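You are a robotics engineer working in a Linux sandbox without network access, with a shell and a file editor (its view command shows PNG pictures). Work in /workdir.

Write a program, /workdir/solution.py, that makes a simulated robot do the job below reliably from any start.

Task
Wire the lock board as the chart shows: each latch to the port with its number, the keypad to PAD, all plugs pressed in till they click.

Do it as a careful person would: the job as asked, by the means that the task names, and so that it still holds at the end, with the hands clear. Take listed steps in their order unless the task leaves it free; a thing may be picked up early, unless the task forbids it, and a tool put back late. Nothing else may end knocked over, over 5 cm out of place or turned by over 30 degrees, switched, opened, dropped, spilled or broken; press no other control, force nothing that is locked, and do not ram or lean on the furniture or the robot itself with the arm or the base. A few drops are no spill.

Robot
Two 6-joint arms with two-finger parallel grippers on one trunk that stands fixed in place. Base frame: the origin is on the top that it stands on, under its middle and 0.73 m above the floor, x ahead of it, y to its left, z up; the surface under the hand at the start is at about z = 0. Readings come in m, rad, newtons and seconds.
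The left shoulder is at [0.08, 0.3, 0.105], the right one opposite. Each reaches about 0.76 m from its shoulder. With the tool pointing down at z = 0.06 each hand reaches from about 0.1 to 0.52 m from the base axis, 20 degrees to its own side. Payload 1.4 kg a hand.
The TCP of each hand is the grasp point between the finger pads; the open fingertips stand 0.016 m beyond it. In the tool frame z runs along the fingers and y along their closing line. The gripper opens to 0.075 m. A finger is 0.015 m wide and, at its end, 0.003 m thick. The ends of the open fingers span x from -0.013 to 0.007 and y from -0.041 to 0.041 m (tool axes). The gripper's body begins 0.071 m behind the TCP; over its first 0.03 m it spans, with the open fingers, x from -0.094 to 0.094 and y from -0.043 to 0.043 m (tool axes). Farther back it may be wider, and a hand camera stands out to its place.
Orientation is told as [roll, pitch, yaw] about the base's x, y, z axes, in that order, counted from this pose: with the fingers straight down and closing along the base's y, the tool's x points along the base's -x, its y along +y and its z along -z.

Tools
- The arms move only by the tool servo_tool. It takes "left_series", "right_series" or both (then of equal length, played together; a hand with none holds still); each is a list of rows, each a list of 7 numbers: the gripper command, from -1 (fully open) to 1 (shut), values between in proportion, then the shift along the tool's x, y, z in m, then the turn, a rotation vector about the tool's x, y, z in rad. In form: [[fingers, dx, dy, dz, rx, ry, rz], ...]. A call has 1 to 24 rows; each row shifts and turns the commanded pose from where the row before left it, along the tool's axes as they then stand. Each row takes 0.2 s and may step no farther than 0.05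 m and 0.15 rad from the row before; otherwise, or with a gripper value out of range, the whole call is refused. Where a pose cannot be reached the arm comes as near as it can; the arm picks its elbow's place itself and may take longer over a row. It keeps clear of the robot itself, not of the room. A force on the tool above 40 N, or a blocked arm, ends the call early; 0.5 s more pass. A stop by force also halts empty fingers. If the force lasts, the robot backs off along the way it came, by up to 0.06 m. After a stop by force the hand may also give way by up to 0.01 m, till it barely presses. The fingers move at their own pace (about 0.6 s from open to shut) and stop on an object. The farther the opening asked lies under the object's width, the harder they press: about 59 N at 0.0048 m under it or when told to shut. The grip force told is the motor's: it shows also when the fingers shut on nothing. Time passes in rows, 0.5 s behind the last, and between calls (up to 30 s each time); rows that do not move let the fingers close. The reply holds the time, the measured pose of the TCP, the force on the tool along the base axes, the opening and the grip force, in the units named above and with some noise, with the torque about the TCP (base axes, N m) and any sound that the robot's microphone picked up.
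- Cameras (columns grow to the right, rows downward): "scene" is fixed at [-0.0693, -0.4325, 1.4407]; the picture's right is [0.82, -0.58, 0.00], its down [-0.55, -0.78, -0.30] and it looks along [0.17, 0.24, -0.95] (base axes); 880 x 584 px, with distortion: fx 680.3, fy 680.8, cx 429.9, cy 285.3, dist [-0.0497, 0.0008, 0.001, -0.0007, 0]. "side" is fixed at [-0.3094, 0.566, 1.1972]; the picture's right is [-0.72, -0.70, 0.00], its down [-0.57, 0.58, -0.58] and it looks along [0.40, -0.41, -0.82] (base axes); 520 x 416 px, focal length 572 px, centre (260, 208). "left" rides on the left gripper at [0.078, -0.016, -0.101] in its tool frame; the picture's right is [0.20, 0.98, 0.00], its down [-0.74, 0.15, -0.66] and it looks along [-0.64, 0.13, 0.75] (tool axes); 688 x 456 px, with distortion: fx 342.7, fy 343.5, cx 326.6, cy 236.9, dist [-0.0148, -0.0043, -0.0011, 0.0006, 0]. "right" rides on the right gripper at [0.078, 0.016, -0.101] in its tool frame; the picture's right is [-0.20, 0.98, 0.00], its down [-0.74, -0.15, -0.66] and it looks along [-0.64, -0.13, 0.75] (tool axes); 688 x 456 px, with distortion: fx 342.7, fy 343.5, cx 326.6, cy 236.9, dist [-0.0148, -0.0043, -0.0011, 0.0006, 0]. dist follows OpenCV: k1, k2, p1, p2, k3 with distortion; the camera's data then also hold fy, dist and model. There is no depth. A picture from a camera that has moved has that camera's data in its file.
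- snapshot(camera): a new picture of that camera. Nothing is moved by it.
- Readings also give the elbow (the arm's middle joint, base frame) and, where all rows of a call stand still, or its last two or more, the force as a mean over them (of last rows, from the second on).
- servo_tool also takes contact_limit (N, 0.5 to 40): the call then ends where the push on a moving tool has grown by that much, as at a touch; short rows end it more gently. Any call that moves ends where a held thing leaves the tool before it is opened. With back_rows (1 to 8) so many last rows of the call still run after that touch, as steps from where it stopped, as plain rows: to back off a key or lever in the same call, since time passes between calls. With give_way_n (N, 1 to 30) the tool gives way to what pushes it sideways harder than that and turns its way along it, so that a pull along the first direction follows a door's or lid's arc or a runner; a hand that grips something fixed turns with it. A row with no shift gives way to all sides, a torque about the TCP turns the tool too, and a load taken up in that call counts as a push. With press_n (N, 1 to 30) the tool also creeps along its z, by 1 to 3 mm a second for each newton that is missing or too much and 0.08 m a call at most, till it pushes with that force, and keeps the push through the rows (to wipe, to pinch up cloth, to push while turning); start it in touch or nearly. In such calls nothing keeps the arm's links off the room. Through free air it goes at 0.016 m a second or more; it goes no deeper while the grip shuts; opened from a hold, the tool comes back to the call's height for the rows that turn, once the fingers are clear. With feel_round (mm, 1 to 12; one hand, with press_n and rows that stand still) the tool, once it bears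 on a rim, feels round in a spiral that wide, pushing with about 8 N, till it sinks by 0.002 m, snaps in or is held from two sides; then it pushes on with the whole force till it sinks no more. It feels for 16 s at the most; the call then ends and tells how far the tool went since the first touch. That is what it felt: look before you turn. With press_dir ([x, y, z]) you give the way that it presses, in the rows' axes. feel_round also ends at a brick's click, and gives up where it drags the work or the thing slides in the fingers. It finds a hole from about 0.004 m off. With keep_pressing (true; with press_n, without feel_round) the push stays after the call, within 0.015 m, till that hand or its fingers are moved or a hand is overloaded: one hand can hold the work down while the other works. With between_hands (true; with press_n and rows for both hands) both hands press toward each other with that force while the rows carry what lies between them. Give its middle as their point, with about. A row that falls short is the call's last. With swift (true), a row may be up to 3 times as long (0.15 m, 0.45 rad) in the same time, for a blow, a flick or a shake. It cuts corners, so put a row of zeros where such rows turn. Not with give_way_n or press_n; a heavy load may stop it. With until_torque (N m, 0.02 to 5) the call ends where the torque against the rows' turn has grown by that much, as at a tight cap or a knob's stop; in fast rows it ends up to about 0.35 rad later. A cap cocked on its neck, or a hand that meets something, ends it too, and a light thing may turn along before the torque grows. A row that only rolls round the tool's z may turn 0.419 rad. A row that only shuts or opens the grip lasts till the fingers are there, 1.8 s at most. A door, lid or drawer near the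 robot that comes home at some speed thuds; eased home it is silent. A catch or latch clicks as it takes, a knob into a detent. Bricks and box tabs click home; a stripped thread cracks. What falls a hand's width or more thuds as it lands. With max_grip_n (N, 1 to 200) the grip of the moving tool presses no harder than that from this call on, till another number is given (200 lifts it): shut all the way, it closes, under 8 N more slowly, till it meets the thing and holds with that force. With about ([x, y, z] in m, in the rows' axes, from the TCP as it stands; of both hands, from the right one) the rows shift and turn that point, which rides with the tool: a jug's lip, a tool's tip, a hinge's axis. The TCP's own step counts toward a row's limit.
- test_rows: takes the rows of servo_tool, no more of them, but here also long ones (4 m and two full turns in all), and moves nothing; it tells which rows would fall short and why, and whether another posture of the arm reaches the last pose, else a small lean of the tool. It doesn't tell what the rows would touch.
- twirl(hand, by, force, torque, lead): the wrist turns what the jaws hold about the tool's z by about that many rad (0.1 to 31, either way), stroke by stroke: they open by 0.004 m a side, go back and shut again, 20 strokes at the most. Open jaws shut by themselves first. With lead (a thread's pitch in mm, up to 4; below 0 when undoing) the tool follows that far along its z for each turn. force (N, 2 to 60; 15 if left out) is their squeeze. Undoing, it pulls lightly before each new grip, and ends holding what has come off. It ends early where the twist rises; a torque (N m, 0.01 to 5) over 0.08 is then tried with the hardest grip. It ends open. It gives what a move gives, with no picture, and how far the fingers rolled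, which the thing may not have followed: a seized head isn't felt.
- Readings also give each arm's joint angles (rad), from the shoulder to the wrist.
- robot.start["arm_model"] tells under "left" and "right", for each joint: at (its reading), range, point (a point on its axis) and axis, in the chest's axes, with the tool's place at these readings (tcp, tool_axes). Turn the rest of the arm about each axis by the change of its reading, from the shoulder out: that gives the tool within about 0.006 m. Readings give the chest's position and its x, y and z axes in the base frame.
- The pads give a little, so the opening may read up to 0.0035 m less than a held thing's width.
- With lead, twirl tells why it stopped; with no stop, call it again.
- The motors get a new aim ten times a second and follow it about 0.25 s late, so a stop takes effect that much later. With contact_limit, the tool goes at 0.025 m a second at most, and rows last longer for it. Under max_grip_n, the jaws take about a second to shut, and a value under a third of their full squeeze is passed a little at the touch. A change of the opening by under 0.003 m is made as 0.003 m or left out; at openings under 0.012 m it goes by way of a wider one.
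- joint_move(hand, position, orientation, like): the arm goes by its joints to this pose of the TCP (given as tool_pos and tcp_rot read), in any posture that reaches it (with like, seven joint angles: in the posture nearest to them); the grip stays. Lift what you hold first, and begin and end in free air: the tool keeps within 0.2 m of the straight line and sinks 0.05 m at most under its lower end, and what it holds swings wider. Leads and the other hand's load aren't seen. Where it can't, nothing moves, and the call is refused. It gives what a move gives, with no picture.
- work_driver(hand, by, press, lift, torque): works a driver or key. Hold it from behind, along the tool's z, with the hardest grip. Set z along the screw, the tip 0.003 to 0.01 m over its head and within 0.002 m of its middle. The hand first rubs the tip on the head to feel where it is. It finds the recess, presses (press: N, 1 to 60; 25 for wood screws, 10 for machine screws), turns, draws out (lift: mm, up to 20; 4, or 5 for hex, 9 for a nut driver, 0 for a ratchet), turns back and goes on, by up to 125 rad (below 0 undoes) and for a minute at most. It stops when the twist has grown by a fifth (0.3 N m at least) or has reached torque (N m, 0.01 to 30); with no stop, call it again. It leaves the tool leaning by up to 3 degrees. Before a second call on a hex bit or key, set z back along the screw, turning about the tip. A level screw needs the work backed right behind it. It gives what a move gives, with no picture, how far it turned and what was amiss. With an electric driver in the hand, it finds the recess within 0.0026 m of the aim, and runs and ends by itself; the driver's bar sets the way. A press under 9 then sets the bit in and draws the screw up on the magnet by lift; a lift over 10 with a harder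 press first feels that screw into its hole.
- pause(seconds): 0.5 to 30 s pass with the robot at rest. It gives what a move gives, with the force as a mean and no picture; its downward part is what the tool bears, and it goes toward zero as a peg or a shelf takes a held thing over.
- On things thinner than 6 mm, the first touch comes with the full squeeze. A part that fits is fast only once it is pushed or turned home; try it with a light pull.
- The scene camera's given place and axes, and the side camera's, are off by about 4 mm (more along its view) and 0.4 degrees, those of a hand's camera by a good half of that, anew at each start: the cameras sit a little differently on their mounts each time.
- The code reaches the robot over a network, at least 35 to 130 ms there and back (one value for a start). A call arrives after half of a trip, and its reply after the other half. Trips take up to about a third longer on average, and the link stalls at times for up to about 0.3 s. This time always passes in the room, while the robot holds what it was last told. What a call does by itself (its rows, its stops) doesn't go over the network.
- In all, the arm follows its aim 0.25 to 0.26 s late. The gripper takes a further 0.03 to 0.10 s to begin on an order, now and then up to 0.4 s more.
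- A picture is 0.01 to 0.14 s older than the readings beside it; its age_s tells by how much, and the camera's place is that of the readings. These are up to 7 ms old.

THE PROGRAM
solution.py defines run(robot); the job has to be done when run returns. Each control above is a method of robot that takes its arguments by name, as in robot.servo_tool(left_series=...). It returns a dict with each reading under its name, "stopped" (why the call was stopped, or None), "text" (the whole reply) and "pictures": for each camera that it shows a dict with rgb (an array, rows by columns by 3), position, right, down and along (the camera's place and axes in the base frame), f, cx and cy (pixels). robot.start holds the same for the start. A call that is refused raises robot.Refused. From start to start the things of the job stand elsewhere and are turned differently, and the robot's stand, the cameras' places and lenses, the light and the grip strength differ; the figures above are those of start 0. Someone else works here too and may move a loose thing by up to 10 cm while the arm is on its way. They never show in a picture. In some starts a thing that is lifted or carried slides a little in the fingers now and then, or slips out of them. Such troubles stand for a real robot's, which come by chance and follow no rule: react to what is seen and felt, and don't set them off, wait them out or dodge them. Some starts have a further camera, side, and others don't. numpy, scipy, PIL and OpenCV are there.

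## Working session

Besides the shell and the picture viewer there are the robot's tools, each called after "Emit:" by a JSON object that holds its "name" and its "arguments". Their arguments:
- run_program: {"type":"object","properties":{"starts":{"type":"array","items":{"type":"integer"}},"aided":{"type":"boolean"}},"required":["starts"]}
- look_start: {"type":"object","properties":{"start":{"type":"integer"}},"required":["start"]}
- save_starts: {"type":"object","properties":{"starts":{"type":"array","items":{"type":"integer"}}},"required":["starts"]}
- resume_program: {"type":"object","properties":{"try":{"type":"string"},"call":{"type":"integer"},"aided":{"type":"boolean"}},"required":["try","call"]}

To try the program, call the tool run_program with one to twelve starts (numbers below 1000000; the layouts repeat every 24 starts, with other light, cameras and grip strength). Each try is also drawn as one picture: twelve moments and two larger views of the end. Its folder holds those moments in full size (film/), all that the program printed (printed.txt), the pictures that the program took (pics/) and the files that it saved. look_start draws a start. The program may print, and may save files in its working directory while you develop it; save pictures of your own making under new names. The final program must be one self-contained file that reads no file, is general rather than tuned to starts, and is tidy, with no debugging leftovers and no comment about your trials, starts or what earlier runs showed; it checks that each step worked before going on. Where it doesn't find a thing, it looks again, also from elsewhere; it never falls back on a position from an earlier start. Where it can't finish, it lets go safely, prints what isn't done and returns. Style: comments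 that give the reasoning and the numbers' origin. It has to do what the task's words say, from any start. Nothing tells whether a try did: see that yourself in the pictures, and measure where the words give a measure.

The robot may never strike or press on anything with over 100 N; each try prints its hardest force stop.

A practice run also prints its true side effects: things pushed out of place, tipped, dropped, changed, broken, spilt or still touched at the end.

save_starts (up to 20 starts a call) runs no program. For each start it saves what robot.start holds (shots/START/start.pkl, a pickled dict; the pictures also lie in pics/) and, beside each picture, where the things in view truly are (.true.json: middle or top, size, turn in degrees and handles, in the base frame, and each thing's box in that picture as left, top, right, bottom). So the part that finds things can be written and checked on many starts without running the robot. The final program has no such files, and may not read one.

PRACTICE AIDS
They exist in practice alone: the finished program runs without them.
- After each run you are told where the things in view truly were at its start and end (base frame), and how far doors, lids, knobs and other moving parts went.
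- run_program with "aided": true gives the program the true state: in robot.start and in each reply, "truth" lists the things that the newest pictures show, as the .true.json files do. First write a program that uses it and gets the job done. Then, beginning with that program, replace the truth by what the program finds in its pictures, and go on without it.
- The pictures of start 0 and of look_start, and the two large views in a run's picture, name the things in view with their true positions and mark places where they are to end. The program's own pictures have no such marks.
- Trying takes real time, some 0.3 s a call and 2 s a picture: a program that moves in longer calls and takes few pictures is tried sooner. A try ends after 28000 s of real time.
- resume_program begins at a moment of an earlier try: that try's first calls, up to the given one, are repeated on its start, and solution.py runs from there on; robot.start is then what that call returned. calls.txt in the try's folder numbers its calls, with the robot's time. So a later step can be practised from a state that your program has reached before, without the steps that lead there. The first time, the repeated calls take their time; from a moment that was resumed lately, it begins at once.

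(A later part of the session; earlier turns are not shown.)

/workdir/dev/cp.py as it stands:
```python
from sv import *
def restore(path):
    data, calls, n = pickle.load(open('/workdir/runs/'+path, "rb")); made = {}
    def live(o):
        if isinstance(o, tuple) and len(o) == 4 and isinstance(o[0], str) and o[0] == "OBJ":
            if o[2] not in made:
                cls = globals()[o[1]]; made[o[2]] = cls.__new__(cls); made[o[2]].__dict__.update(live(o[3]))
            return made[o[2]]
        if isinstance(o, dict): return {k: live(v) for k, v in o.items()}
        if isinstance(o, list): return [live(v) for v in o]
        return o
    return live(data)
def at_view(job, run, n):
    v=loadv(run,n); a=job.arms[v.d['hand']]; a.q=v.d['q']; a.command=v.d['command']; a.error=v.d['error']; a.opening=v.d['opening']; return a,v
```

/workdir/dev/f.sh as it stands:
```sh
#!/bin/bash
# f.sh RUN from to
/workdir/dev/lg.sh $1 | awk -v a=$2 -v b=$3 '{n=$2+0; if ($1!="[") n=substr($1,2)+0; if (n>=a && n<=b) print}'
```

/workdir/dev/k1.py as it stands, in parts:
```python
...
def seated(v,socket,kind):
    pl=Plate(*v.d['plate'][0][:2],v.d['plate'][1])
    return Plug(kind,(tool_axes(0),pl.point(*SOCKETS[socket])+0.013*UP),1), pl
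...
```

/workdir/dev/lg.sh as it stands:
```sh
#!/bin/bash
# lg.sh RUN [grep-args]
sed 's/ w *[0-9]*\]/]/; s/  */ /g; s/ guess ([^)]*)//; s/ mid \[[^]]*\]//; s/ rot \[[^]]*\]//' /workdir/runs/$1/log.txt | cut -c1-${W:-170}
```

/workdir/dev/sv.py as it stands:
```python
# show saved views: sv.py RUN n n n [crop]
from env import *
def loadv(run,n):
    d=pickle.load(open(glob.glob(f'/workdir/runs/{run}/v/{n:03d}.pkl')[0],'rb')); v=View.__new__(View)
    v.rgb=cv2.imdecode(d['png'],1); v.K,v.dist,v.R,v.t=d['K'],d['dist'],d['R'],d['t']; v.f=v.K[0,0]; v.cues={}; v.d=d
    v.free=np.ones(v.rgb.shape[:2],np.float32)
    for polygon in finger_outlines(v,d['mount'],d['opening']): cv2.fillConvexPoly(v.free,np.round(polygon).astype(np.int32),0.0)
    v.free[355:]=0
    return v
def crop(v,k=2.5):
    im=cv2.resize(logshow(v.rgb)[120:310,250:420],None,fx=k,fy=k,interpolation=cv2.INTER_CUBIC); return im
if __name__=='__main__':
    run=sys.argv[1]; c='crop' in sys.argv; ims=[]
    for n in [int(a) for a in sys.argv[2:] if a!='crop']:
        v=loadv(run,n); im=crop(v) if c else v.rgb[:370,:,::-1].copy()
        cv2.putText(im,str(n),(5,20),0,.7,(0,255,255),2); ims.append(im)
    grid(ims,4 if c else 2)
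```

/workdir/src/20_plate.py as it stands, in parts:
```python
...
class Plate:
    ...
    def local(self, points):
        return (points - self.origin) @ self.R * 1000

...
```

```bash
cd /workdir/dev; cat > t1.py <<'E'
from cp import *
job=restore('035_start11/cp0455.pkl')
loc=lambda p: np.round(job.room.plate.local(p)+[0,0,18])
print('spots',[(k,loc(p)) for k,p in job.spots])
print('spares',[(p.kind,loc(p.place)) for p in job.spares])
print('loose',[(p.kind,loc(p.place)) for p in job.room.loose])
print('seated',[(k,loc(p.place),loc(p.source)) for k,p in job.room.seated.items()])
E
python3 t1.py; python3 sv.py 035_start11 126 127 128 129 130 131
```

```text
spots [('red', array([-214.,  281.,    7.])), ('red', array([-215.,  289.,    7.])), ('red', array([-218.,  308.,    7.])), ('red', array([-167.,  293.,    7.])), ('red', array([-167.,  295.,    7.])), ('red', array([-168.,  301.,    7.])), ('red', array([-168.,  303.,    7.])), ('red', array([-223.,  345.,    7.])), ('red', array([-172.,  327.,    7.])), ('red', array([-172.,  330.,    7.])), ('red', array([-173.,  332.,    7.])), ('red', array([-128.,  314.,    7.])), ('red', array([-127.,  317.,    7.])), ('red', array([-126.,  321.,    7.])), ('red', array([-175.,  353.,    7.])), ('red', array([-175.,  355.,    7.])), ('red', array([-81., 302.,   7.])), ('red', array([-79., 307.,   7.])), ('red', array([-78., 311.,   7.])), ('red', array([-177.,  377.,    7.])), ('red', array([-118.,  345.,    7.])), ('red', array([-240.,  419.,    7.])), ('red', array([-117.,  347.,    7.])), ('red', array([-240.,  421.,    7.])), ('red', array([-116.,  348.,    7.])), ('red', array([-116.,  350.,    7.])), ('red', array([-240.,  426.,    7.])), ('red', array([-115.,  352.,    7.])), ('red', array([-179.,  391.,    7.])),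 ('red', array([-240.,  428.,    7.])), ('red', array([-115.,  354.,    7.])), ('red', array([-114.,  355.,    7.])), ('red', array([-71., 331.,   7.])), ('red', array([-115.,  357.,    7.])), ('red', array([-181.,  398.,    7.])), ('red', array([-72., 333.,   7.])), ('red', array([-113.,  358.,    7.])), ('red', array([-237.,  434.,    7.])), ('red', array([-71., 334.,   7.])), ('red', array([-112.,  360.,    7.])), ('red', array([-182.,  402.,    7.])), ('red', array([-70., 336.,   7.])), ('red', array([-113.,  362.,    7.])), ('red', array([-236.,  437.,    7.])), ('red', array([-70., 338.,   7.])), ('red', array([-111.,  363.,    7.])), ('red', array([-235.,  439.,    7.])), ('red', array([-69., 339.,   7.])), ('red', array([-233.,  440.,    7.])), ('red', array([-68., 341.,   7.])), ('red', array([-111.,  367.,    7.])), ('red', array([-232.,  441.,    7.])), ('red', array([-68., 343.,   7.])), ('red', array([-110.,  368.,    7.])), ('red', array([-231.,  442.,    7.])), ('red', array([-67., 344.,   7.])), ('red', array([-110.,  370.,    7.])), ('red', array([-230.,  443.,    7.])), ('red', array([-66., 345.,   7.])), ('red', array([-109.,  371.,    7.])), ('red', array([-227.,  444.,    7.])), ('red', array([-66., 347.,   7.])), ('red', array([-109.,  373.,    7.])), ('red', array([-226.,  445.,    7.])), ('red', array([ 52., 278.,   7.])), ('red', array([ 10., 304.,   7.])), ('red', array([-65., 349.,   7.])), ('red', array([-108.,  375.,    7.])), ('red', array([ 53., 279.,   7.])), ('red', array([ 12., 304.,   7.])), ('red', array([ 11., 305.,   7.])), ('red', array([-64., 350.,   7.])), ('red', array([-222.,  447.,    7.])), ('red', array([ 54., 281.,   7.])), ('red', array([ 53., 282.,   7.])), ('red', array([ 13., 306.,   7.])), ('red', array([ 11., 306.,   7.])),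 ('red', array([-65., 352.,   7.])), ('red', array([-107.,  378.,    7.])), ('red', array([-220.,  447.,    7.])), ('red', array([ 55., 282.,   7.])), ('red', array([ 53., 283.,   7.])), ('red', array([ 12., 308.,   7.])), ('red', array([-64., 354.,   7.])), ('red', array([-195.,  434.,    7.])), ('red', array([-216.,  447.,    7.])), ('red', array([ 55., 284.,   7.])), ('red', array([ 54., 284.,   7.])), ('red', array([ 13., 309.,   7.])), ('red', array([-63., 355.,   7.])), ('red', array([-106.,  381.,    7.])), ('red', array([-197.,  437.,    7.])), ('red', array([-199.,  438.,    7.])), ('red', array([-211.,  446.,    7.])), ('red', array([-212.,  446.,    7.])), ('red', array([-214.,  447.,    7.])), ('red', array([ 56., 285.,   7.])), ('red', array([ 55., 286.,   7.])), ('red', array([ 14., 310.,   7.])), ('red', array([-63., 357.,   7.])), ('red', array([-105.,  383.,    7.])), ('red', array([-201.,  441.,    7.])), ('red', array([-202.,  442.,    7.])), ('red', array([-204.,  443.,    7.])), ('red', array([-205.,  444.,    7.])), ('red', array([-206.,  444.,    7.])), ('red', array([-207.,  445.,    7.])), ('red', array([-209.,  446.,    7.])), ('red', array([ 57., 286.,   7.])), ('red', array([ 56., 287.,   7.])), ('red', array([ 15., 312.,   7.])), ('red', array([-62., 358.,   7.])), ('red', array([ 58., 288.,   7.])), ('red', array([ 16., 313.,   7.])), ('red', array([-104.,  386.,    7.])), ('red', array([ 59., 289.,   7.])), ('red', array([ 17., 315.,   7.])), ('red', array([-61., 362.,   7.])), ('red', array([-60., 363.,   7.])), ('red', array([-103.,  389.,    7.])), ('red', array([-59., 364.,   7.])), ('red', array([-103.,  392.,    7.])), ('red', array([-59., 367.,   7.])), ('red', array([-58., 369.,   7.])), ('red', array([-102.,  396.,    7.])), ('red',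 array([-57., 370.,   7.])), ('red', array([-57., 372.,   7.])), ('red', array([-101.,  399.,    7.])), ('red', array([-56., 373.,   7.])), ('red', array([-101.,  401.,    7.])), ('red', array([-55., 375.,   7.])), ('red', array([-100.,  402.,    7.])), ('red', array([-55., 377.,   7.])), ('red', array([-54., 378.,   7.])), ('red', array([-99., 405.,   7.])), ('red', array([-53., 379.,   7.])), ('red', array([-99., 408.,   7.])), ('red', array([ 70., 308.,   7.])), ('red', array([ 28., 333.,   7.])), ('red', array([ 27., 334.,   7.])), ('red', array([-53., 382.,   7.])), ('red', array([-98., 410.,   7.])), ('red', array([ 70., 310.,   7.])), ('red', array([ 29., 335.,   7.])), ('red', array([ 28., 335.,   7.])), ('red', array([-52., 384.,   7.])), ('red', array([-98., 412.,   7.])), ('red', array([ 71., 311.,   7.])), ('red', array([ 30., 336.,   7.])), ('red', array([ 29., 337.,   7.])), ('red', array([-97., 413.,   7.])), ('red', array([ 72., 313.,   7.])), ('red', array([ 31., 337.,   7.])), ('red', array([ 30., 338.,   7.])), ('red', array([-51., 387.,   7.])), ('red', array([-97., 415.,   7.])), ('red', array([ 73., 314.,   7.])), ('red', array([ 32., 338.,   7.])), ('red', array([ 31., 339.,   7.])), ('red', array([-50., 388.,   7.])), ('red', array([-96., 416.,   7.])), ('red', array([ 73., 315.,   7.])), ('red', array([ 33., 340.,   7.])), ('red', array([ 31., 340.,   7.])), ('red', array([-49., 389.,   7.])), ('red', array([-96., 418.,   7.])), ('red', array([ 74., 316.,   7.])), ('red', array([ 33., 341.,   7.])), ('red', array([ 32., 342.,   7.])), ('red', array([-95., 419.,   7.])), ('red', array([ 75., 318.,   7.])), ('red', array([ 34., 342.,   7.])), ('red', array([ 33., 343.,   7.])), ('red', array([-49., 392.,   7.])), ('red', array([-95., 421.,   7.])),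 ('red', array([ 76., 319.,   7.])), ('red', array([ 35., 344.,   7.])), ('red', array([ 34., 344.,   7.])), ('red', array([-48., 394.,   7.])), ('red', array([-94., 422.,   7.])), ('red', array([ 76., 320.,   7.])), ('red', array([ 36., 345.,   7.])), ('red', array([ 35., 346.,   7.])), ('red', array([-95., 424.,   7.])), ('red', array([ 77., 322.,   7.])), ('red', array([ 37., 346.,   7.])), ('red', array([ 35., 347.,   7.])), ('red', array([-47., 397.,   7.])), ('red', array([-94., 425.,   7.])), ('red', array([ 78., 323.,   7.])), ('red', array([ 37., 347.,   7.])), ('red', array([ 36., 348.,   7.])), ('red', array([-94., 427.,   7.])), ('red', array([ 79., 324.,   7.])), ('red', array([ 38., 349.,   7.])), ('red', array([ 37., 349.,   7.])), ('red', array([-46., 400.,   7.])), ('red', array([-93., 428.,   7.])), ('red', array([ 81., 325.,   7.])), ('red', array([ 79., 326.,   7.])), ('red', array([ 39., 350.,   7.])), ('red', array([ 38., 351.,   7.])), ('red', array([-93., 430.,   7.])), ('red', array([ 81., 326.,   7.])), ('red', array([ 80., 327.,   7.])), ('red', array([ 40., 351.,   7.])), ('red', array([ 39., 352.,   7.])), ('red', array([-46., 403.,   7.])), ('red', array([ 82., 328.,   7.])), ('red', array([ 81., 328.,   7.])), ('red', array([ 41., 352.,   7.])), ('red', array([ 39., 353.,   7.])), ('red', array([-45., 404.,   7.])), ('red', array([-92., 433.,   7.])), ('red', array([ 83., 329.,   7.])), ('red', array([ 82., 330.,   7.])), ('red', array([ 40., 354.,   7.])), ('red', array([-45., 406.,   7.])), ('red', array([ 84., 330.,   7.])), ('red', array([ 82., 331.,   7.])), ('red', array([ 41., 356.,   7.])), ('red', array([-44., 407.,   7.])), ('red', array([-91., 436.,   7.])), ('red', array([ 84., 331.,   7.])), ('red', array([ 83., 332.,   7.])),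 ('red', array([ 42., 357.,   7.])), ('red', array([-44., 409.,   7.])), ('red', array([ 85., 333.,   7.])), ('red', array([ 84., 333.,   7.])), ('red', array([ 43., 358.,   7.])), ('red', array([ 86., 334.,   7.])), ('red', array([ 85., 335.,   7.])), ('red', array([ 43., 359.,   7.])), ('red', array([-44., 412.,   7.])), ('red', array([-90., 440.,   7.])), ('red', array([ 86., 335.,   7.])), ('red', array([ 44., 361.,   7.])), ('red', array([-43., 413.,   7.])), ('red', array([-90., 442.,   7.])), ('red', array([ 87., 337.,   7.])), ('red', array([ 45., 362.,   7.])), ('red', array([-89., 443.,   7.])), ('red', array([ 88., 338.,   7.])), ('red', array([ 46., 363.,   7.])), ('red', array([-42., 416.,   7.])), ('red', array([-89., 445.,   7.])), ('red', array([ 89., 339.,   7.])), ('red', array([ 46., 364.,   7.])), ('red', array([-88., 446.,   7.])), ('red', array([ 89., 340.,   7.])), ('red', array([ 47., 366.,   7.])), ('red', array([-42., 419.,   7.])), ('red', array([-87., 447.,   7.])), ('red', array([ 90., 342.,   7.])), ('red', array([ 48., 367.,   7.])), ('red', array([-42., 421.,   7.])), ('red', array([-87., 449.,   7.])), ('red', array([ 91., 343.,   7.])), ('red', array([ 49., 368.,   7.])), ('red', array([-41., 422.,   7.])), ('red', array([-87., 450.,   7.])), ('red', array([ 92., 344.,   7.])), ('red', array([ 50., 369.,   7.])), ('red', array([ 48., 370.,   7.])), ('red', array([-41., 424.,   7.])), ('red', array([-86., 451.,   7.])), ('red', array([ 92., 345.,   7.])), ('red', array([ 50., 370.,   7.])), ('red', array([ 49., 371.,   7.])), ('red', array([-86., 453.,   7.])), ('red', array([ 93., 347.,   7.])), ('red', array([ 51., 372.,   7.])), ('red', array([ 50., 372.,   7.])), ('red', array([-41., 427.,   7.])), ('red', array([-85., 454.,   7.])),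 ('red', array([ 95., 347.,   7.])), ('red', array([ 94., 348.,   7.])), ('red', array([ 52., 373.,   7.])), ('red', array([ 51., 374.,   7.])), ('red', array([-41., 429.,   7.])), ('red', array([-84., 455.,   7.])), ('red', array([ 96., 348.,   7.])), ('red', array([ 94., 349.,   7.])), ('red', array([ 53., 374.,   7.])), ('red', array([ 51., 375.,   7.])), ('red', array([-83., 457.,   7.])), ('red', array([ 96., 350.,   7.])), ('red', array([ 52., 376.,   7.])), ('red', array([-40., 432.,   7.])), ('red', array([-82., 458.,   7.])), ('red', array([ 97., 351.,   7.])), ('red', array([ 53., 377.,   7.])), ('red', array([-41., 434.,   7.])), ('red', array([-81., 459.,   7.])), ('red', array([ 98., 352.,   7.])), ('red', array([ 54., 378.,   7.])), ('red', array([-80., 460.,   7.])), ('red', array([ 98., 353.,   7.])), ('red', array([ 55., 380.,   7.])), ('red', array([-79., 461.,   7.])), ('red', array([ 99., 354.,   7.])), ('red', array([ 55., 381.,   7.])), ('red', array([-78., 462.,   7.])), ('red', array([100., 356.,   7.])), ('red', array([ 56., 382.,   7.])), ('red', array([-40., 441.,   7.])), ('red', array([-76., 462.,   7.])), ('red', array([100., 357.,   7.])), ('red', array([ 57., 383.,   7.])), ('red', array([-41., 442.,   7.])), ('red', array([-75., 463.,   7.])), ('red', array([102., 357.,   7.])), ('red', array([ 58., 384.,   7.])), ('red', array([-41., 444.,   7.])), ('red', array([103., 359.,   7.])), ('red', array([ 58., 385.,   7.])), ('red', array([-41., 446.,   7.])), ('red', array([104., 360.,   7.])), ('red', array([ 59., 387.,   7.])), ('red', array([-70., 465.,   7.])), ('red', array([104., 361.,   7.])), ('red', array([ 60., 388.,   7.])), ('red', array([-43., 450.,   7.])), ('red', array([-68., 466.,   7.])), ('red', array([105., 362.,   7.])),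 ('red', array([ 60., 389.,   7.])), ('red', array([ 59., 390.,   7.])), ('red', array([-66., 466.,   7.])), ('red', array([106., 363.,   7.])), ('red', array([ 61., 390.,   7.])), ('red', array([ 60., 391.,   7.])), ('red', array([-45., 454.,   7.])), ('red', array([-46., 455.,   7.])), ('red', array([106., 365.,   7.])), ('red', array([ 62., 391.,   7.])), ('red', array([ 61., 392.,   7.])), ('red', array([-46., 457.,   7.])), ('red', array([-47., 458.,   7.])), ('red', array([-48., 458.,   7.])), ('red', array([-49., 459.,   7.])), ('red', array([-59., 465.,   7.])), ('red', array([-60., 465.,   7.])), ('red', array([-61., 466.,   7.])), ('red', array([107., 366.,   7.])), ('red', array([ 63., 392.,   7.])), ('red', array([ 62., 393.,   7.])), ('red', array([-49., 460.,   7.])), ('red', array([-50., 461.,   7.])), ('red', array([-51., 462.,   7.])), ('red', array([-52., 462.,   7.])), ('red', array([-53., 463.,   7.])), ('red', array([-54., 464.,   7.])), ('red', array([-55., 464.,   7.])), ('red', array([-57., 465.,   7.])), ('red', array([108., 367.,   7.])), ('red', array([ 63., 394.,   7.])), ('red', array([ 62., 394.,   7.])), ('red', array([108., 368.,   7.])), ('red', array([ 64., 395.,   7.])), ('red', array([ 63., 395.,   7.])), ('red', array([109., 369.,   7.])), ('red', array([ 65., 396.,   7.])), ('red', array([ 64., 397.,   7.])), ('red', array([110., 371.,   7.])), ('red', array([ 66., 397.,   7.])), ('red', array([ 64., 398.,   7.])), ('red', array([110., 372.,   7.])), ('red', array([ 65., 399.,   7.])), ('red', array([111., 373.,   7.])), ('red', array([ 66., 400.,   7.])), ('red', array([112., 374.,   7.])), ('red', array([ 67., 401.,   7.])), ('red', array([112., 375.,   7.])), ('red', array([ 67., 402.,   7.])), ('red', array([113., 376.,   7.])),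 ('red', array([ 68., 403.,   7.])), ('red', array([114., 378.,   7.])), ('red', array([ 69., 405.,   7.])), ('red', array([114., 379.,   7.])), ('red', array([113., 379.,   7.])), ('red', array([ 70., 406.,   7.])), ('red', array([115., 380.,   7.])), ('red', array([114., 381.,   7.])), ('red', array([ 70., 407.,   7.])), ('red', array([116., 381.,   7.])), ('red', array([115., 382.,   7.])), ('red', array([ 71., 408.,   7.])), ('red', array([116., 382.,   7.])), ('red', array([115., 383.,   7.])), ('red', array([ 72., 409.,   7.])), ('red', array([ 71., 410.,   7.])), ('red', array([117., 383.,   7.])), ('red', array([116., 384.,   7.])), ('red', array([ 72., 410.,   7.])), ('red', array([ 71., 411.,   7.])), ('red', array([118., 385.,   7.])), ('red', array([117., 385.,   7.])), ('red', array([ 73., 411.,   7.])), ('red', array([ 72., 412.,   7.])), ('red', array([118., 386.,   7.])), ('red', array([117., 386.,   7.])), ('red', array([ 73., 413.,   7.])), ('red', array([119., 387.,   7.])), ('red', array([118., 387.,   7.])), ('red', array([ 73., 414.,   7.])), ('red', array([118., 389.,   7.])), ('red', array([ 74., 415.,   7.])), ('red', array([119., 390.,   7.])), ('red', array([ 75., 416.,   7.])), ('red', array([120., 391.,   7.])), ('red', array([ 76., 417.,   7.])), ('red', array([120., 392.,   7.])), ('red', array([ 76., 419.,   7.])), ('red', array([121., 393.,   7.])), ('red', array([120., 394.,   7.])), ('red', array([ 77., 420.,   7.])), ('red', array([122., 394.,   7.])), ('red', array([121., 395.,   7.])), ('red', array([ 78., 421.,   7.])), ('red', array([121., 396.,   7.])), ('red', array([ 78., 422.,   7.])), ('red', array([122., 397.,   7.])), ('red', array([ 79., 423.,   7.])), ('red', array([122., 398.,   7.])), ('red', array([ 80., 424.,   7.])),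 ('red', array([123., 399.,   7.])), ('red', array([122., 400.,   7.])), ('red', array([ 80., 425.,   7.])), ('red', array([124., 400.,   7.])), ('red', array([123., 401.,   7.])), ('red', array([ 81., 426.,   7.])), ('red', array([123., 402.,   7.])), ('red', array([ 82., 427.,   7.])), ('red', array([124., 403.,   7.])), ('red', array([ 82., 428.,   7.])), ('red', array([125., 404.,   7.])), ('red', array([123., 405.,   7.])), ('red', array([ 83., 429.,   7.])), ('red', array([124., 406.,   7.])), ('red', array([ 85., 430.,   7.])), ('red', array([ 84., 430.,   7.])), ('red', array([ 86., 431.,   7.])), ('red', array([ 84., 431.,   7.])), ('red', array([ 86., 432.,   7.])), ('red', array([125., 410.,   7.])), ('red', array([ 87., 433.,   7.])), ('red', array([125., 413.,   7.])), ('red', array([ 90., 435.,   7.])), ('red', array([125., 417.,   7.])), ('red', array([ 92., 437.,   7.])), ('red', array([124., 419.,   7.])), ('red', array([ 94., 437.,   7.])), ('red', array([124., 421.,   7.])), ('red', array([ 96., 438.,   7.])), ('red', array([123., 423.,   7.])), ('red', array([ 98., 438.,   7.])), ('red', array([123., 424.,   7.])), ('red', array([ 99., 438.,   7.])), ('red', array([122., 426.,   7.])), ('red', array([101., 439.,   7.])), ('red', array([121., 428.,   7.])), ('red', array([104., 439.,   7.])), ('red', array([118., 431.,   7.])), ('red', array([117., 432.,   7.])), ('red', array([116., 433.,   7.])), ('red', array([115., 433.,   7.])), ('red', array([114., 434.,   7.])), ('red', array([113., 435.,   7.])), ('red', array([112., 435.,   7.])), ('red', array([111., 436.,   7.])), ('red', array([110., 436.,   7.])), ('red', array([109., 437.,   7.])), ('red', array([108., 438.,   7.])), ('red', array([118., 433.,   7.])), ('red', array([117., 434.,   7.])),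 ('red', array([116., 434.,   7.])), ('red', array([115., 435.,   7.])), ('red', array([114., 436.,   7.])), ('red', array([113., 436.,   7.])), ('red', array([112., 437.,   7.])), ('red', array([110., 437.,   7.])), ('red', array([109., 438.,   7.]))]
spares [('red', array([-252., -292.,    8.]))]
loose [('red', array([-252., -292.,    8.]))]
seated [('keypad', array([-165.,  -97.,   31.]), array([-121.,  -29.,   11.])), ('PAD', array([-82.,   0.,  31.]), array([-130.,  -78.,   11.])), ('latch 2', array([  62., -150.,   31.]), array([  81., -281.,    7.])), ('port 2', array([ 0., 28., 31.]), array([  51., -245.,   12.])), ('latch 4', array([ -18., -150.,   31.]), array([-117., -275.,    7.])), ('port 4', array([ 42., -28.,  31.]), array([-152., -244.,    8.])), ('latch 6', array([ -98., -150.,   31.]), array([-190., -264.,    8.]))]
```

View /workdir/dev/t.png

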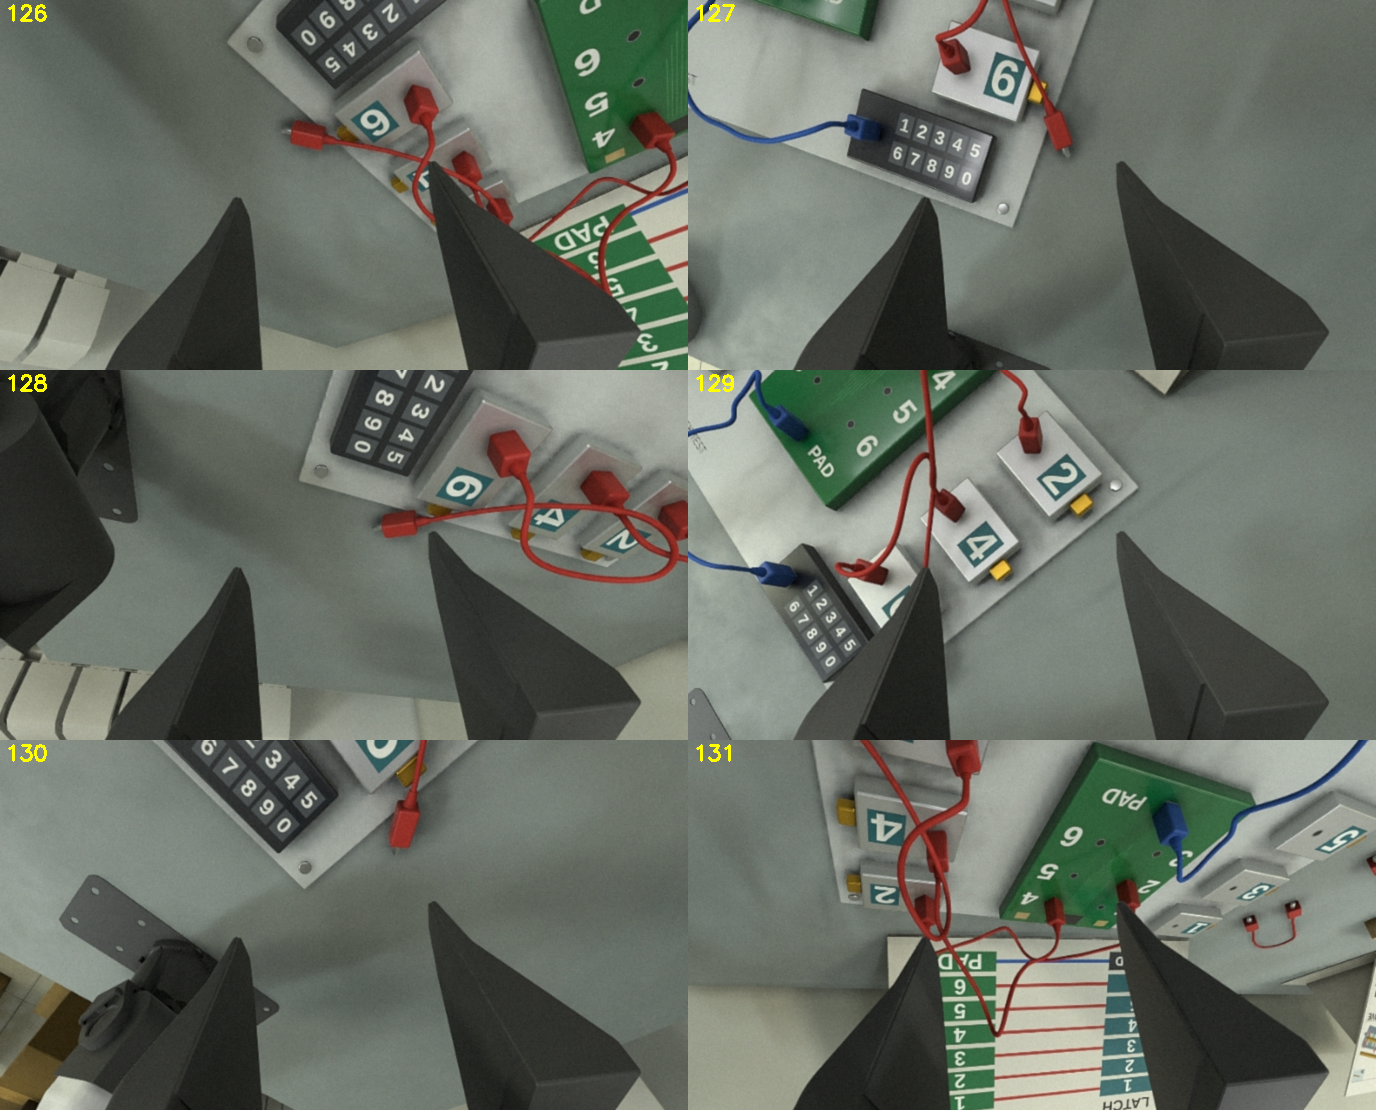

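```bash
cd /workdir; W=420 dev/f.sh 035_start11 82 94; echo; W=420 dev/f.sh 035_start11 740 750; echo;  W=420 dev/f.sh 035_start5 165 172; echo; W=420 dev/f.sh 035_start5 511 516; grep -h "bear \[" runs/035_start*/log.txt runs/034_start*/log.txt | grep -- "-18\.\|-26\." | sed 's/.*bear//' | cut -c1-130 | head -70
```

```text
[ 82 133.1] v25 left [-175.7 -90.2 50.3] f90 t-31 r1 marks 6 d[1.5 0.3 0.8] TIP [-175. -95.8 18.4]
[ 82 133.1] held (x-1.6 y0.3 z9.0 a32) q0.65 open 14.4/57.4 tip [-174.9 -96.2 18.4] 
[ 82 133.1] GAUGED (x-1.7 y0.3 z9.6 a32) tip [-174.8 -96.6 18. ]
[ 83 136.3] land [-164. -96.8 17.1] F [-1.1 5.9 5.5]
[ 84 136.3] v26 left [-163.8 -90.4 50.4] f90 t-32 r0 marks 9 d[0.7 0. 1. ] TIP [-163.4 -96.8 18.1]
[ 85 139.5] land [-164.8 -95.3 14.8] F [-2.9 6.9 -0.3]
[ 86 139.5] v27 left [-165.7 -89.3 46.8] f90 t-31 r-0 marks 9 d[-0.7 -0.2 -0.3] TIP [-165.4 -95.6 14.5]
[ 87 141.3] !! servo_tool heard None stopped stopped in row 4 (left hand): the force on the tool passed its limit at 40 N (the readings are from after the stop); the commanded pose is now the measured one
[ 88 142.1] RECOVER <run_path>.Setback: the left arm was stopped: stopped in row 4 (left hand): the force on the tool passed its limit at 40 N (the readings are from after the stop); the commanded pose is now the measured one
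[ 94 148.5] === CONNECT blue keypad None

[ 741 1116.6] bear [ 0. 0. 10.] aim [-165. -97. 18.] got [-164.8 -95.1 8.4] F [ -1. 7.3 -12.1]
[ 743 1117.5] v214 left [-173.4 -94.4 45.6] f168 t-33 r1 marks 16 d[-0.9 -1. -2. ] 
[ 743 1117.5] held (x0.0 y-0.3 z16.0 a28) q0.54 open 14.2/57.1 tip [-162.9 -96.4 7.3] 
[ 743 1117.5] held (x-0.0 y-0.4 z16.1 a27) q0.52 open 14.2/57.1 tip [-162.4 -96.6 7.3] 
[ 744 1119.8] !! servo_tool heard None stopped stopped in row 6 (left hand): the force on the tool passed its limit at 40 N (the readings are from after the stop); the commanded pose is now the measured one
[ 745 1120.6] RECOVER <run_path>.Setback: the left arm was stopped: stopped in row 6 (left hand): the force on the tool passed its limit at 40 N (the readings are from after the stop); the commanded pose is now the measured one

[ 165 239.4] v47 left [ 50.7 -141.8 49.2] f105 t-26 r-0 marks 3 d[ 0.1 -0.3 1.2] TIP [ 53.7 -151.8 17.4]
[ 165 239.4] held (x-5.0 y0.3 z13.2 a26) q0.95 open 13.9/59.7 tip [ 53.7 -151.7 17.5] 
[ 165 239.4] GAUGED (x-4.8 y0.2 z12.6 a26) tip [ 53.5 -151.2 18. ]
[ 166 242.6] land [ 62.3 -149.7 16.3] F [ 1.3 -1.1 6.8]
[ 167 242.6] v48 left [ 59.5 -140.3 47.4] f105 t-26 r-0 marks 0 d[0. 0. 0.] TIP [ 62.3 -149.7 16.3]
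[ 168 244.2] !! servo_tool heard snap stopped stopped in row 4 (left hand): the force on the tool passed its limit at 40 N (the readings are from after the stop); the commanded pose is now the measured one
[ 169 244.9] RECOVER <run_path>.Setback: the left arm was stopped: stopped in row 4 (left hand): the force on the tool passed its limit at 40 N (the readings are from after the stop); the commanded pose is now the measured one
[ 171 248.5] !! servo_tool heard pop stopped None

[ 511 733.0] land [-41.8 -27.7 15.8] F [2.1 0.1 6.9]
[ 512 733.0] v140 left [-44.4 -35.2 47.6] f75 t-1 r0 marks 10 d[-0.1 0.2 0.2] TIP [-42. -27.5 16. ]
[ 513 734.7] !! servo_tool heard snap stopped stopped in row 4 (left hand): the force on the tool passed its limit at 40 N (the readings are from after the stop); the commanded pose is now the measured one
[ 514 735.5] RECOVER <run_path>.Setback: the left arm was stopped: stopped in row 4 (left hand): the force on the tool passed its limit at 40 N (the readings are from after the stop); the commanded pose is now the measured one
[ 516 740.1] !! servo_tool heard pop stopped None
 [ -0.  -0. -18.] aim [-165.  -97.    9.] got [-166.5  -96.6    4.2] F [-0.1  0.9 16.6] rot [-0.   0.5  0.1]
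 [ -0.  -0. -18.] aim [-165.  -97.    9.] got [-166.4  -92.6    7.1] F [ 1.1  3.1 21.8] rot [ 0.7  0.4 -0.2]
 [ -0.  -0. -26.] aim [-165.  -97.    9.] got [-168.1  -89.5   -0.7] F [-1.8  5.4 25.6] rot [1.8 1.  0.2]
 [ -0.  -0. -18.] aim [-165.  -97.    9.] got [-164.7  -97.2    4.2] F [-0.8  0.3 17.7] rot [-0.1  0.1 -0.2]
 [ -0.  -0. -18.] aim [-82.   0.   9.] got [-84.   -1.4   2.7] F [-3.8 -1.6 21.2] rot [-0.8  0.3 -0. ]
 [ -0.  -0. -26.] aim [-82.   0.   9.] got [-86.9  -3.3   0.1] F [-2.3  1.  20.2] rot [-1.2  1.  -0.1]
 [ -0.  -0. -18.] aim [-82.   0.   9.] got [-84.   -1.6   3.3] F [-3.6  0.7 22.6] rot [-0.4  0.7  0. ]
 [ -0.  -0. -18.] aim [  62. -150.    9.] got [  61.5 -152.2    5.8] F [ 0.9  0.6 20.1] rot [-0.6  0.3 -0. ]
 [ -0.  -0. -18.] aim [ 0. 28.  9.] got [-0.2 27.7  6.4] F [-2.1 -1.3 19.7] rot [-0.   0.4 -0.1]
 [ -0.  -0. -18.] aim [ -18. -150.    9.] got [ -19.5 -151.2    6.1] F [ 1.   1.6 21.5] rot [-0.2  0.3  0. ]
 [ -0.  -0. -18.] aim [ 42. -28.   9.] got [ 41.1 -29.5   5.3] F [-0.7  1.4 21.2] rot [-0.7  0.4  0.1]
 [ -0.  -0. -18.] aim [ -98. -150.    9.] got [-100.1 -150.3    6.9] F [-0.1  2.3 21.1] rot [-0.2  1.   0.1]
 [ -0.  -0. -18.] aim [ -98. -150.    9.] got [ -98.8 -151.2    7.3] F [-0.1 -1.2 22.4] rot [-0.3  0.5  0.1]
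 [ -0.  -0. -18.] aim [-42. -28.   9.] got [-46.  -29.9   6.7] F [ 1.1 -1.2 22.8] rot [-0.6  0.4 -0.7]
 [ -0.  -0. -26.] aim [-42. -28.   9.] got [-46.4 -25.6  -3.3] F [-1.6  2.3 25.1] rot [ 0.7  1.6 -0.2]
 [ -0.  -0. -18.] aim [-42. -28.   9.] got [-43.1 -28.8   7.5] F [-1.1 -0.2 21.1] rot [-0.3  0.1 -0.2]
 [ -0.  -0. -18.] aim [-165.  -97.    9.] got [-164.7  -97.4    3.9] F [ 0.6 -0.9 18.1] rot [-0.3 -0.  -0.3]
 [ -0.  -0. -18.] aim [-165.  -97.    9.] got [-166.6  -97.8    7.7] F [ 0.9  0.4 19.3] rot [-0.5  0.9 -0.1]
 [ -0.  -0. -26.] aim [-165.  -97.    9.] got [-168.6  -99.4    5. ] F [ 1.5  0.8 23.5] rot [-0.5  0.8 -0. ]
 [ -0.  -0. -18.] aim [-165.  -97.    9.] got [-167.6  -99.1    8.5] F [ 2.   3.2 20.1] rot [-0.4  0.6 -0.3]
 [ -0.  -0. -26.] aim [-165.  -97.    9.] got [-169.4  -98.6    6. ] F [-0.3 -1.4 22. ] rot [-0.5  0.8  0.1]
 [ -0.  -0. -18.] aim [-165.  -97.    9.] got [-165.7  -97.6    2.1] F [ 0.   1.3 20.6] rot [-0.5  0.2  0.1]
 [ -0.  -0. -18.] aim [-165.  -97.    9.] got [-166.   -98.2    2.1] F [-0.2 -0.7 19.7] rot [-0.9  0.1 -0.1]
 [ -0.  -0. -18.] aim [-82.   0.   9.] got [-83.7  -0.3   3.4] F [ 1.3  0.  18.4] rot [0.1 0.6 0. ]
 [ -0.  -0. -18.] aim [  62. -150.    9.] got [  59.8 -151.6    4.4] F [ 1.1 -1.5 21.5] rot [ 0.   0.6 -0.1]
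 [ -0.  -0. -18.] aim [ 0. 28.  9.] got [-1.6 29.   5.4] F [-0.7  0.4 20.6] rot [-0.1  0.2  0.3]
 [ -0.  -0. -18.] aim [ -18. -150.    9.] got [ -20.3 -151.1    4.4] F [-3.7 -0.2 22.7] rot [-0.8  0.3  0.2]
 [ -0.  -0. -18.] aim [ 42. -28.   9.] got [ 40.2 -27.7   4.9] F [ 1.3  0.1 21.7] rot [0.1 0.5 0.1]
 [ -0.  -0. -18.] aim [ -98. -150.    9.] got [ -99.2 -151.7    6.2] F [-1.9 -0.4 19. ] rot [-0.2  0.3 -0.1]
 [ -0.  -0. -18.] aim [ -98. -150.    9.] got [-100.4 -149.7    6.5] F [ 1.  -2.6 20.2] rot [0.  0.5 0. ]
 [ -0.  -0. -18.] aim [-42. -28.   9.] got [-43.7 -28.3   7.1] F [ 1.9  0.1 21.4] rot [-0.   0.5 -0. ]
 [ -0.  -0. -18.] aim [ 62. 150.   9.] got [ 60.4 148.9   5. ] F [-1.9  0.2 17.3] rot [ 0.3  0.3 -0.1]
 [ -0.  -0. -18.] aim [42. 28.  9.] got [41.2 28.2  5.9] F [ 0.  -1.4 19.2] rot [ 0.6 -0.  -0.3]
 [ -0.  -0. -18.] aim [-18. 150.   9.] got [-19.5 150.    6.7] F [ 1.7  0.  20.5] rot [0.  0.1 0.1]
 [ -0.  -0. -18.] aim [-42.  28.   9.] got [-43.3  27.1   6.5] F [ 0.5 -1.8 20.6] rot [ 0.   0.2 -0.2]
 [ -0.  -0. -18.] aim [-98. 150.   9.] got [-100.8  149.7    4.8] F [-0.8 -0.6 21.8] rot [0.1 0.4 0. ]
 [ -0.  -0. -18.] aim [  0. -28.   9.] got [ -0.8 -27.8   5.7] F [-0.2  0.  18.3] rot [ 0.2 -0.2  0.2]
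 [ -0.  -0. -18.] aim [-165.  -97.    9.] got [-167.2  -96.7    3.7] F [ 0.7  1.4 17.8] rot [-0.2  0.6  0.1]
 [ -0.  -0. -18.] aim [-82.   0.   9.] got [-83.5   0.1   2.5] F [-0.7 -0.5 19.1] rot [-0.5  0.2  0.2]
 [ -0.  -0. -18.] aim [  62. -150.    9.] got [  60.1 -148.8    5.5] F [-0.8 -1.  18.5] rot [-0.1  0.3  0.1]
 [ -0.  -0. -18.] aim [ 0. 28.  9.] got [-3.5 25.1  5.4] F [ 3.6 -3.5 20.3] rot [-0.3  0.3 -0.3]
 [ -0.  -0. -18.] aim [ -18. -150.    9.] got [ -18.7 -152.    10.9] F [ 1.1 -2.2 22.4] rot [-0.1  0.2 -0.3]
 [ -0.  -0. -26.] aim [ -18. -150.    9.] got [ -21.7 -152.8    5.3] F [ 0.5 -1.7 25.1] rot [-0.4  1.1 -0.3]
 [ -0.  -0. -18.] aim [ -18. -150.    9.] got [ -19.9 -149.7    5.9] F [ 2.5  0.9 20.4] rot [0.1 0.3 0.1]
 [ -0.  -0. -18.] aim [ 42. -28.   9.] got [ 40.6 -28.    4.9] F [-1.6  0.4 20. ] rot [-0.7 -0.2  0.3]
 [ -0.  -0. -18.] aim [ -98. -150.    9.] got [ -99.  -150.     7.5] F [ 0.5  4.4 17.3] rot [0.1 0.4 0.3]
 [ -0.  -0. -18.] aim [-42. -28.   9.] got [-44.8 -28.3   4.7] F [-0.4  1.5 22.7] rot [0.1 0.2 0.3]
 [ -0.  -0. -18.] aim [ 62. 150.   9.] got [ 59.9 149.1   5.3] F [ 2.5 -0.1 20.9] rot [-0.1  0.5  0. ]
 [ -0.  -0. -18.] aim [42. 28.  9.] got [37.4 27.1  5.4] F [ 0.3 -1.8 20.6] rot [-0.1  0.4 -0.2]
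 [ -0.  -0. -18.] aim [-18. 150.   9.] got [-21.3 148.7   5.3] F [ 2.  -1.4 21.6] rot [-0.   0.8 -0.2]
 [ -0.  -0. -18.] aim [-165.  -97.    9.] got [-166.5  -97.6    2. ] F [ 0.2  0.9 19. ] rot [-0.3  0.2  0.2]
 [ -0.  -0. -18.] aim [-165.  -97.    9.] got [-165.1  -98.2    1.9] F [-0.7  0.4 19.6] rot [-0.3  0.1 -0.1]
 [ -0.  -0. -18.] aim [-82.   0.   9.] got [-84.1   0.    3.7] F [-0.6 -0.3 21.8] rot [-0.2  0.3 -0.3]
 [ -0.  -0. -18.] aim [  62. -150.    9.] got [  60.  -149.3    5.2] F [ 0.7 -0.6 21.2] rot [-0.4  0.8  0.1]
 [ -0.  -0. -18.] aim [ 0. 28.  9.] got [-1.5 26.4  6.4] F [ 3.4 -0.7 20.8] rot [ 0.   0.3 -0.1]
 [ -0.  -0. -18.] aim [ -18. -150.    9.] got [ -20.5 -152.     6.5] F [-1.4  1.4 17.6] rot [-0.1  0.5 -0.2]
 [ -0.  -0. -18.] aim [ 42. -28.   9.] got [ 40.3 -30.6   5.8] F [ 0.8  1.3 21. ] rot [-0.4  0.5 -0.1]
 [ -0.  -0. -18.] aim [ -98. -150.    9.] got [-101.9 -150.4    5.8] F [-1.7  0.9 20.5] rot [-0.6 -0.2  0.4]
```

```bash
cd /workdir; ls runs | tail -30 | tr '\n' ' '; echo; for r in runs/03[0-5]*; do echo "== $r $(tail -1 $r/log.txt | cut -c1-40)"; grep "CONNECT\|RECOVER\|LAYOUT\|heard pop" $r/log.txt | sed 's/^\[ *\([0-9]*\).*w *[0-9]*\]/\1/; s/=== CONNECT/C/; s/<run_path>.Setback://; s/servo_tool heard pop stopped None/POP/; s/red //; s/None/-/; s/latch /L/g; s/port /P/g; s/  */ /g' | cut -c1-50 | tr '\n' ';'; echo; done
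```

```text
019_start13 019_start18 019_start3 019_start9 020_start3 020_start9 021_start1 021_start20 022_start20 022_start7 023_start20 023_start7 024_start20 024_start7 025_start20 025_start7 026_start20 026_start7 027_start1 027_start10 028_start10 029_start0 030_start10 031_start10 032_start10 033_start1 034_start16 034_start3 035_start11 035_start5 
== runs/030_start10 left_elbow: [-0.0171,  [0.494, -0.647, 0
149 !! POP;
== runs/031_start10 [ 197  320.7 w 109] END seated ['keypad'
141 C P2 L2;152 RECOVER the plug can't be taken as it lies;155 C P2 L2;197 C stop;
== runs/032_start10 [ 193  324.4 w 116] END seated ['keypad'
141 C P2 L2;141 LAYOUT L2 P2;148 !! POP;164 C P2 L2;190 RECOVER the right arm was stopped: stopped in ;193 C stop;
== runs/033_start1 [ 143  213.7 w 175] END seated ['keypad'
73 C blue PAD keypad;73 LAYOUT keypad PAD;80 !! POP;98 C blue PAD keypad;143 C stop;
== runs/034_start16 [ 558  841.3 w1349] END seated ['keypad'
3 C blue keypad -;46 C blue PAD keypad;84 C L2 -;123 C P2 L2;145 RECOVER the right arm was stopped: stopped in ;148 C P2 L2;160 RECOVER the plug is no longer where it was;163 C P2 L2;218 C L4 -;261 C P4 L4;300 C L6 -;331 C P6 L6;345 RECOVER the left arm does not reach;347 C P6 L6;385 C L1 -;428 C P1 L1;457 RECOVER the plug can't be pushed in as it is h;463 C P1 L1;503 C L3 -;538 C P3 L3;550 LAYOUT L3 P3;558 RECOVER (last) the left arm was stopped: stopp;
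== runs/034_start3 [ 417  594.8 w1029] END seated ['keypad'
3 C blue keypad -;43 C blue PAD keypad;47 LAYOUT keypad PAD;54 !! POP;70 C blue PAD keypad;124 C L2 -;162 C P2 L2;188 RECOVER the plug can't be pushed in as it is h;194 C P2 L2;232 C L4 -;265 C P4 L4;306 C L6 -;341 C P6 L6;349 RECOVER the plug is no longer where it was;352 C P6 L6;358 LAYOUT L6 P6;365 !! POP;369 RECOVER the left arm was stopped: out of reach;375 C L6 -;392 RECOVER the plug is no longer where it was;395 C L6 -;417 RECOVER (last) the left arm was stopped: stopp;
== runs/035_start11 [ 821 1231.6 w2215] END seated ['latch 2
3 C blue keypad -;44 C blue PAD keypad;52 LAYOUT keypad PAD;62 !! POP;88 RECOVER the left arm was stopped: stopped in ro;94 C blue keypad -;99 RECOVER the plug is no longer where it was;100 C blue keypad -;145 RECOVER the right arm was stopped: stopped in ;148 C blue keypad -;186 C blue PAD keypad;240 C L2 -;283 C P2 L2;335 C L4 -;371 C P4 L4;415 C L6 -;455 C P6 L6;467 LAYOUT L6 P6;478 !! POP;494 C P6 L6;551 !! POP;578 C blue keypad PAD;582 LAYOUT PAD keypad;593 !! POP;598 RECOVER the plug can't be pushed in as it is h;604 C P6 L6;624 !! POP;642 C blue PAD -;644 RECOVER the plug is no longer where it was;645 C blue PAD -;659 RECOVER the fingers hold no plug by its body;665 C blue keypad -;711 C blue PAD keypad;724 LAYOUT keypad PAD;745 RECOVER the left arm was stopped: stopped in r;751 C blue keypad -;801 !! POP;821 RECOVER (last) the plug does not click into ke;
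== runs/035_start5 [ 883 1248.9 w2260] END seated ['keypad'
3 C blue keypad -;49 C blue PAD keypad;53 LAYOUT keypad PAD;63 !! POP;79 C blue PAD keypad;129 C L2 -;169 RECOVER the left arm was stopped: stopped in r;171 !! POP;177 C L2 -;215 C P2 L2;248 C L4 -;292 C P4 L4;334 C L6 -;336 RECOVER the plug is no longer where it was;339 C L6 -;379 C P6 L6;413 RECOVER the plug sits badly in the fingers;419 C P6 L6;446 RECOVER the plug sits badly in the fingers;452 C P6 L6;514 RECOVER the left arm was stopped: stopped in r;516 !! POP;524 C P6 L6;524 LAYOUT L6 P6;534 !! POP;550 C P6 L6;597 C L1 -;638 C P1 L1;688 C L3 -;726 C P3 L3;767 C L5 -;805 C P5 L5;
```

```bash
cd /workdir; for a in "035_start5 3 53" "034_start3 3 47" "035_start11 3 52"; do W=200 dev/f.sh $a | grep "best of\|END\|TURN\|INSERT\|trace\|plugs"| head -14; grep -h "plate \[" runs/${a%% *}/log.txt | cut -c1-120; echo; done
```

```text
[ 7 14.8] plugs (0.1s) b[-258. -503.3 8.8] hd-152 tl90 y0.0 q0.96; b[-281.6 -450. 8.2] hd-156 tl90 y0.0 q0.95
[ 7 14.8] best of 2: 11.1 b[-281.6 -450. 8.2] hd-156 tl90 y0.0 q0.95 right [-275.3 -447.3 16.6] f-156 t25 r0
[ 16 26.6] TURN (x2.1 y-0.2 z10.8 a65) -> 25 at [-112. -132. 18.] way [ 0. -1. 0.] tilts [-20. -20.]
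[ 38 52.3] INSERT keypad (x-8.1 y-0.0 z13.5 a21) facing 270
[ 51 67.0] plugs (0.0s) 
[ 53 69.7] plugs (0.2s) b[-193.5 -260.9 7.8] hd-129 tl90 y0.0 q0.94
[ 53 69.7] trace b[-193.5 -260.9 7.8] hd-129 tl90 y0.0 q0.94 steps 49 misfit 0.43 last [-181.4 -244.6 7.5] zmax 73
[ 53 69.7] END b[-193.5 -260.9 7.8] hd-129 tl90 y0.0 q0.94
[ 53 69.7] best of 1: inf
[ 53 69.7] best of 1: 2.5 b[-165. -97. 31.] hd0 tl0 y0.0 q1.00 right [-165. -102.3 39.1] f-90 t-25 r0
[ 53 69.7] best of 1: inf
[ 53 69.7] best of 1: inf
[ 53 69.7] best of 1: 10.3 b[-200. 10. 9.] hd108 tl90 y0.0 q1.00 left [-199.3 7.9 17.7] f108 t-5 r0
[ 53 69.7] best of 1: 8.1 b[-160. 50. 9.] hd88 tl90 y0.0 q1.00 left [-160.1 46.3 17.2] f88 t5 r0
[   3    5.9 w   7] plate [403.1 266.3  18. ] 0.0 chart (np.float64(-295.0), np.float64(155.0)) spots 41 mounts [array([

[ 3 5.9] best of 0: inf
[ 4 5.9] best of 0: inf
[ 8 15.8] plugs (0.0s) 
[ 8 15.8] best of 0: inf
[ 10 18.0] plugs (0.1s) b[-258.6 -415.8 8.6] hd165 tl91 y0.0 q0.87
[ 10 18.0] best of 1: 10.3 b[-258.6 -415.8 8.6] hd165 tl91 y0.0 q0.87 right [-251.9 -417.5 16.9] f165 t26 r-0
[ 18 28.9] TURN (x1.1 y0.0 z11.2 a62) -> 25 at [-112. -132. 18.] way [ 0. -1. 0.] tilts [-20. -20.]
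[ 32 45.6] INSERT keypad (x-1.4 y0.7 z10.8 a30) facing 270
[ 45 61.4] plugs (0.1s) b[-133.4 -242.1 20.5] hd-106 tl56 y0.4 q0.69
[ 47 67.2] plugs (0.1s) b[-130.2 -237.2 15.7] hd-112 tl72 y0.9 q0.92
[ 47 67.2] trace b[-130.2 -237.2 15.7] hd-112 tl72 y0.9 q0.92 steps 50 misfit 0.42 last [-121.9 -216.2 21.7] zmax 71
[ 47 67.2] best of 1: inf
[ 47 67.2] best of 1: 2.5 b[-165. -97. 31.] hd0 tl0 y0.0 q1.00 right [-165. -102.3 39.1] f-90 t-25 r0
[ 47 67.2] best of 1: 12.9 b[-260. -250. 9.] hd-122 tl90 y0.0 q1.00 left [-257.9 -246.6 19.9] f58 t5 r-0
[   3    5.9 w   7] plate [402.7 262.7  18. ] 0.0 chart (np.float64(-145.0), np.float64(305.0)) spots 439 mounts [array(

[ 7 12.7] plugs (0.1s) b[-314.4 -369.4 9.3] hd-144 tl90 y0.0 q0.94; b[-286.1 -408.7 9. ] hd-143 tl89 y0.0 q0.92
[ 9 14.6] plugs (0.1s) b[-311.8 -370.2 9. ] hd-144 tl91 y0.0 q0.94; b[-283.6 -409.4 8.7] hd-144 tl90 y0.0 q0.91
[ 9 14.6] best of 2: 9.8 b[-311.8 -370.2 9. ] hd-144 tl91 y0.0 q0.94 right [-307.9 -367. 16.4] f-144 t16 r-2
[ 18 28.0] TURN (x3.3 y-0.1 z10.0 a75) -> 15 at [-112. -132. 18.] way [ 0. -1. 0.] tilts [-23.5 -10. ]
[ 33 47.1] INSERT keypad (x-5.3 y-0.1 z13.7 a11) facing 270
[ 46 64.2] plugs (0.3s) b[-203.7 -314.2 11.7] hd-105 tl83 y0.8 q0.87
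[ 52 79.4] plugs (0.4s) b[-204.6 -313. 12.8] hd81 tl104 y0.5 q0.95
[ 52 79.4] trace None steps 48 misfit 1.56 last [-229.1 127. 157. ] zmax 180
[ 52 79.4] END b[-204.6 -313. 12.8] hd81 tl104 y0.5 q0.95
[ 52 79.4] best of 1: inf
[ 52 79.4] best of 1: 2.6 b[-165. -97. 31.] hd0 tl0 y0.0 q1.00 left [-165. -91.7 39.1] f90 t-25 r0
[ 52 79.4] best of 1: 10.2 b[-260. -30. 9.] hd145 tl90 y0.0 q1.00 left [-258.2 -31.3 17.7] f145 t-5 r0
[ 52 79.4] best of 1: 9.6 b[-260. 30. 9.] hd127 tl90 y0.0 q1.00 left [-258.7 28.2 17.7] f127 t-5 r0
[ 52 79.4] best of 1: 9.3 b[-220. 70. 9.] hd108 tl90 y0.0 q1.00 left [-218.8 66.5 17.2] f108 t5 r0
[   3    5.6 w   7] plate [ 404.6 -103.4   18. ] 0.0 chart (-315.0, 315.0) spots 518 mounts [array([  77.8,  -19.6, -100
```

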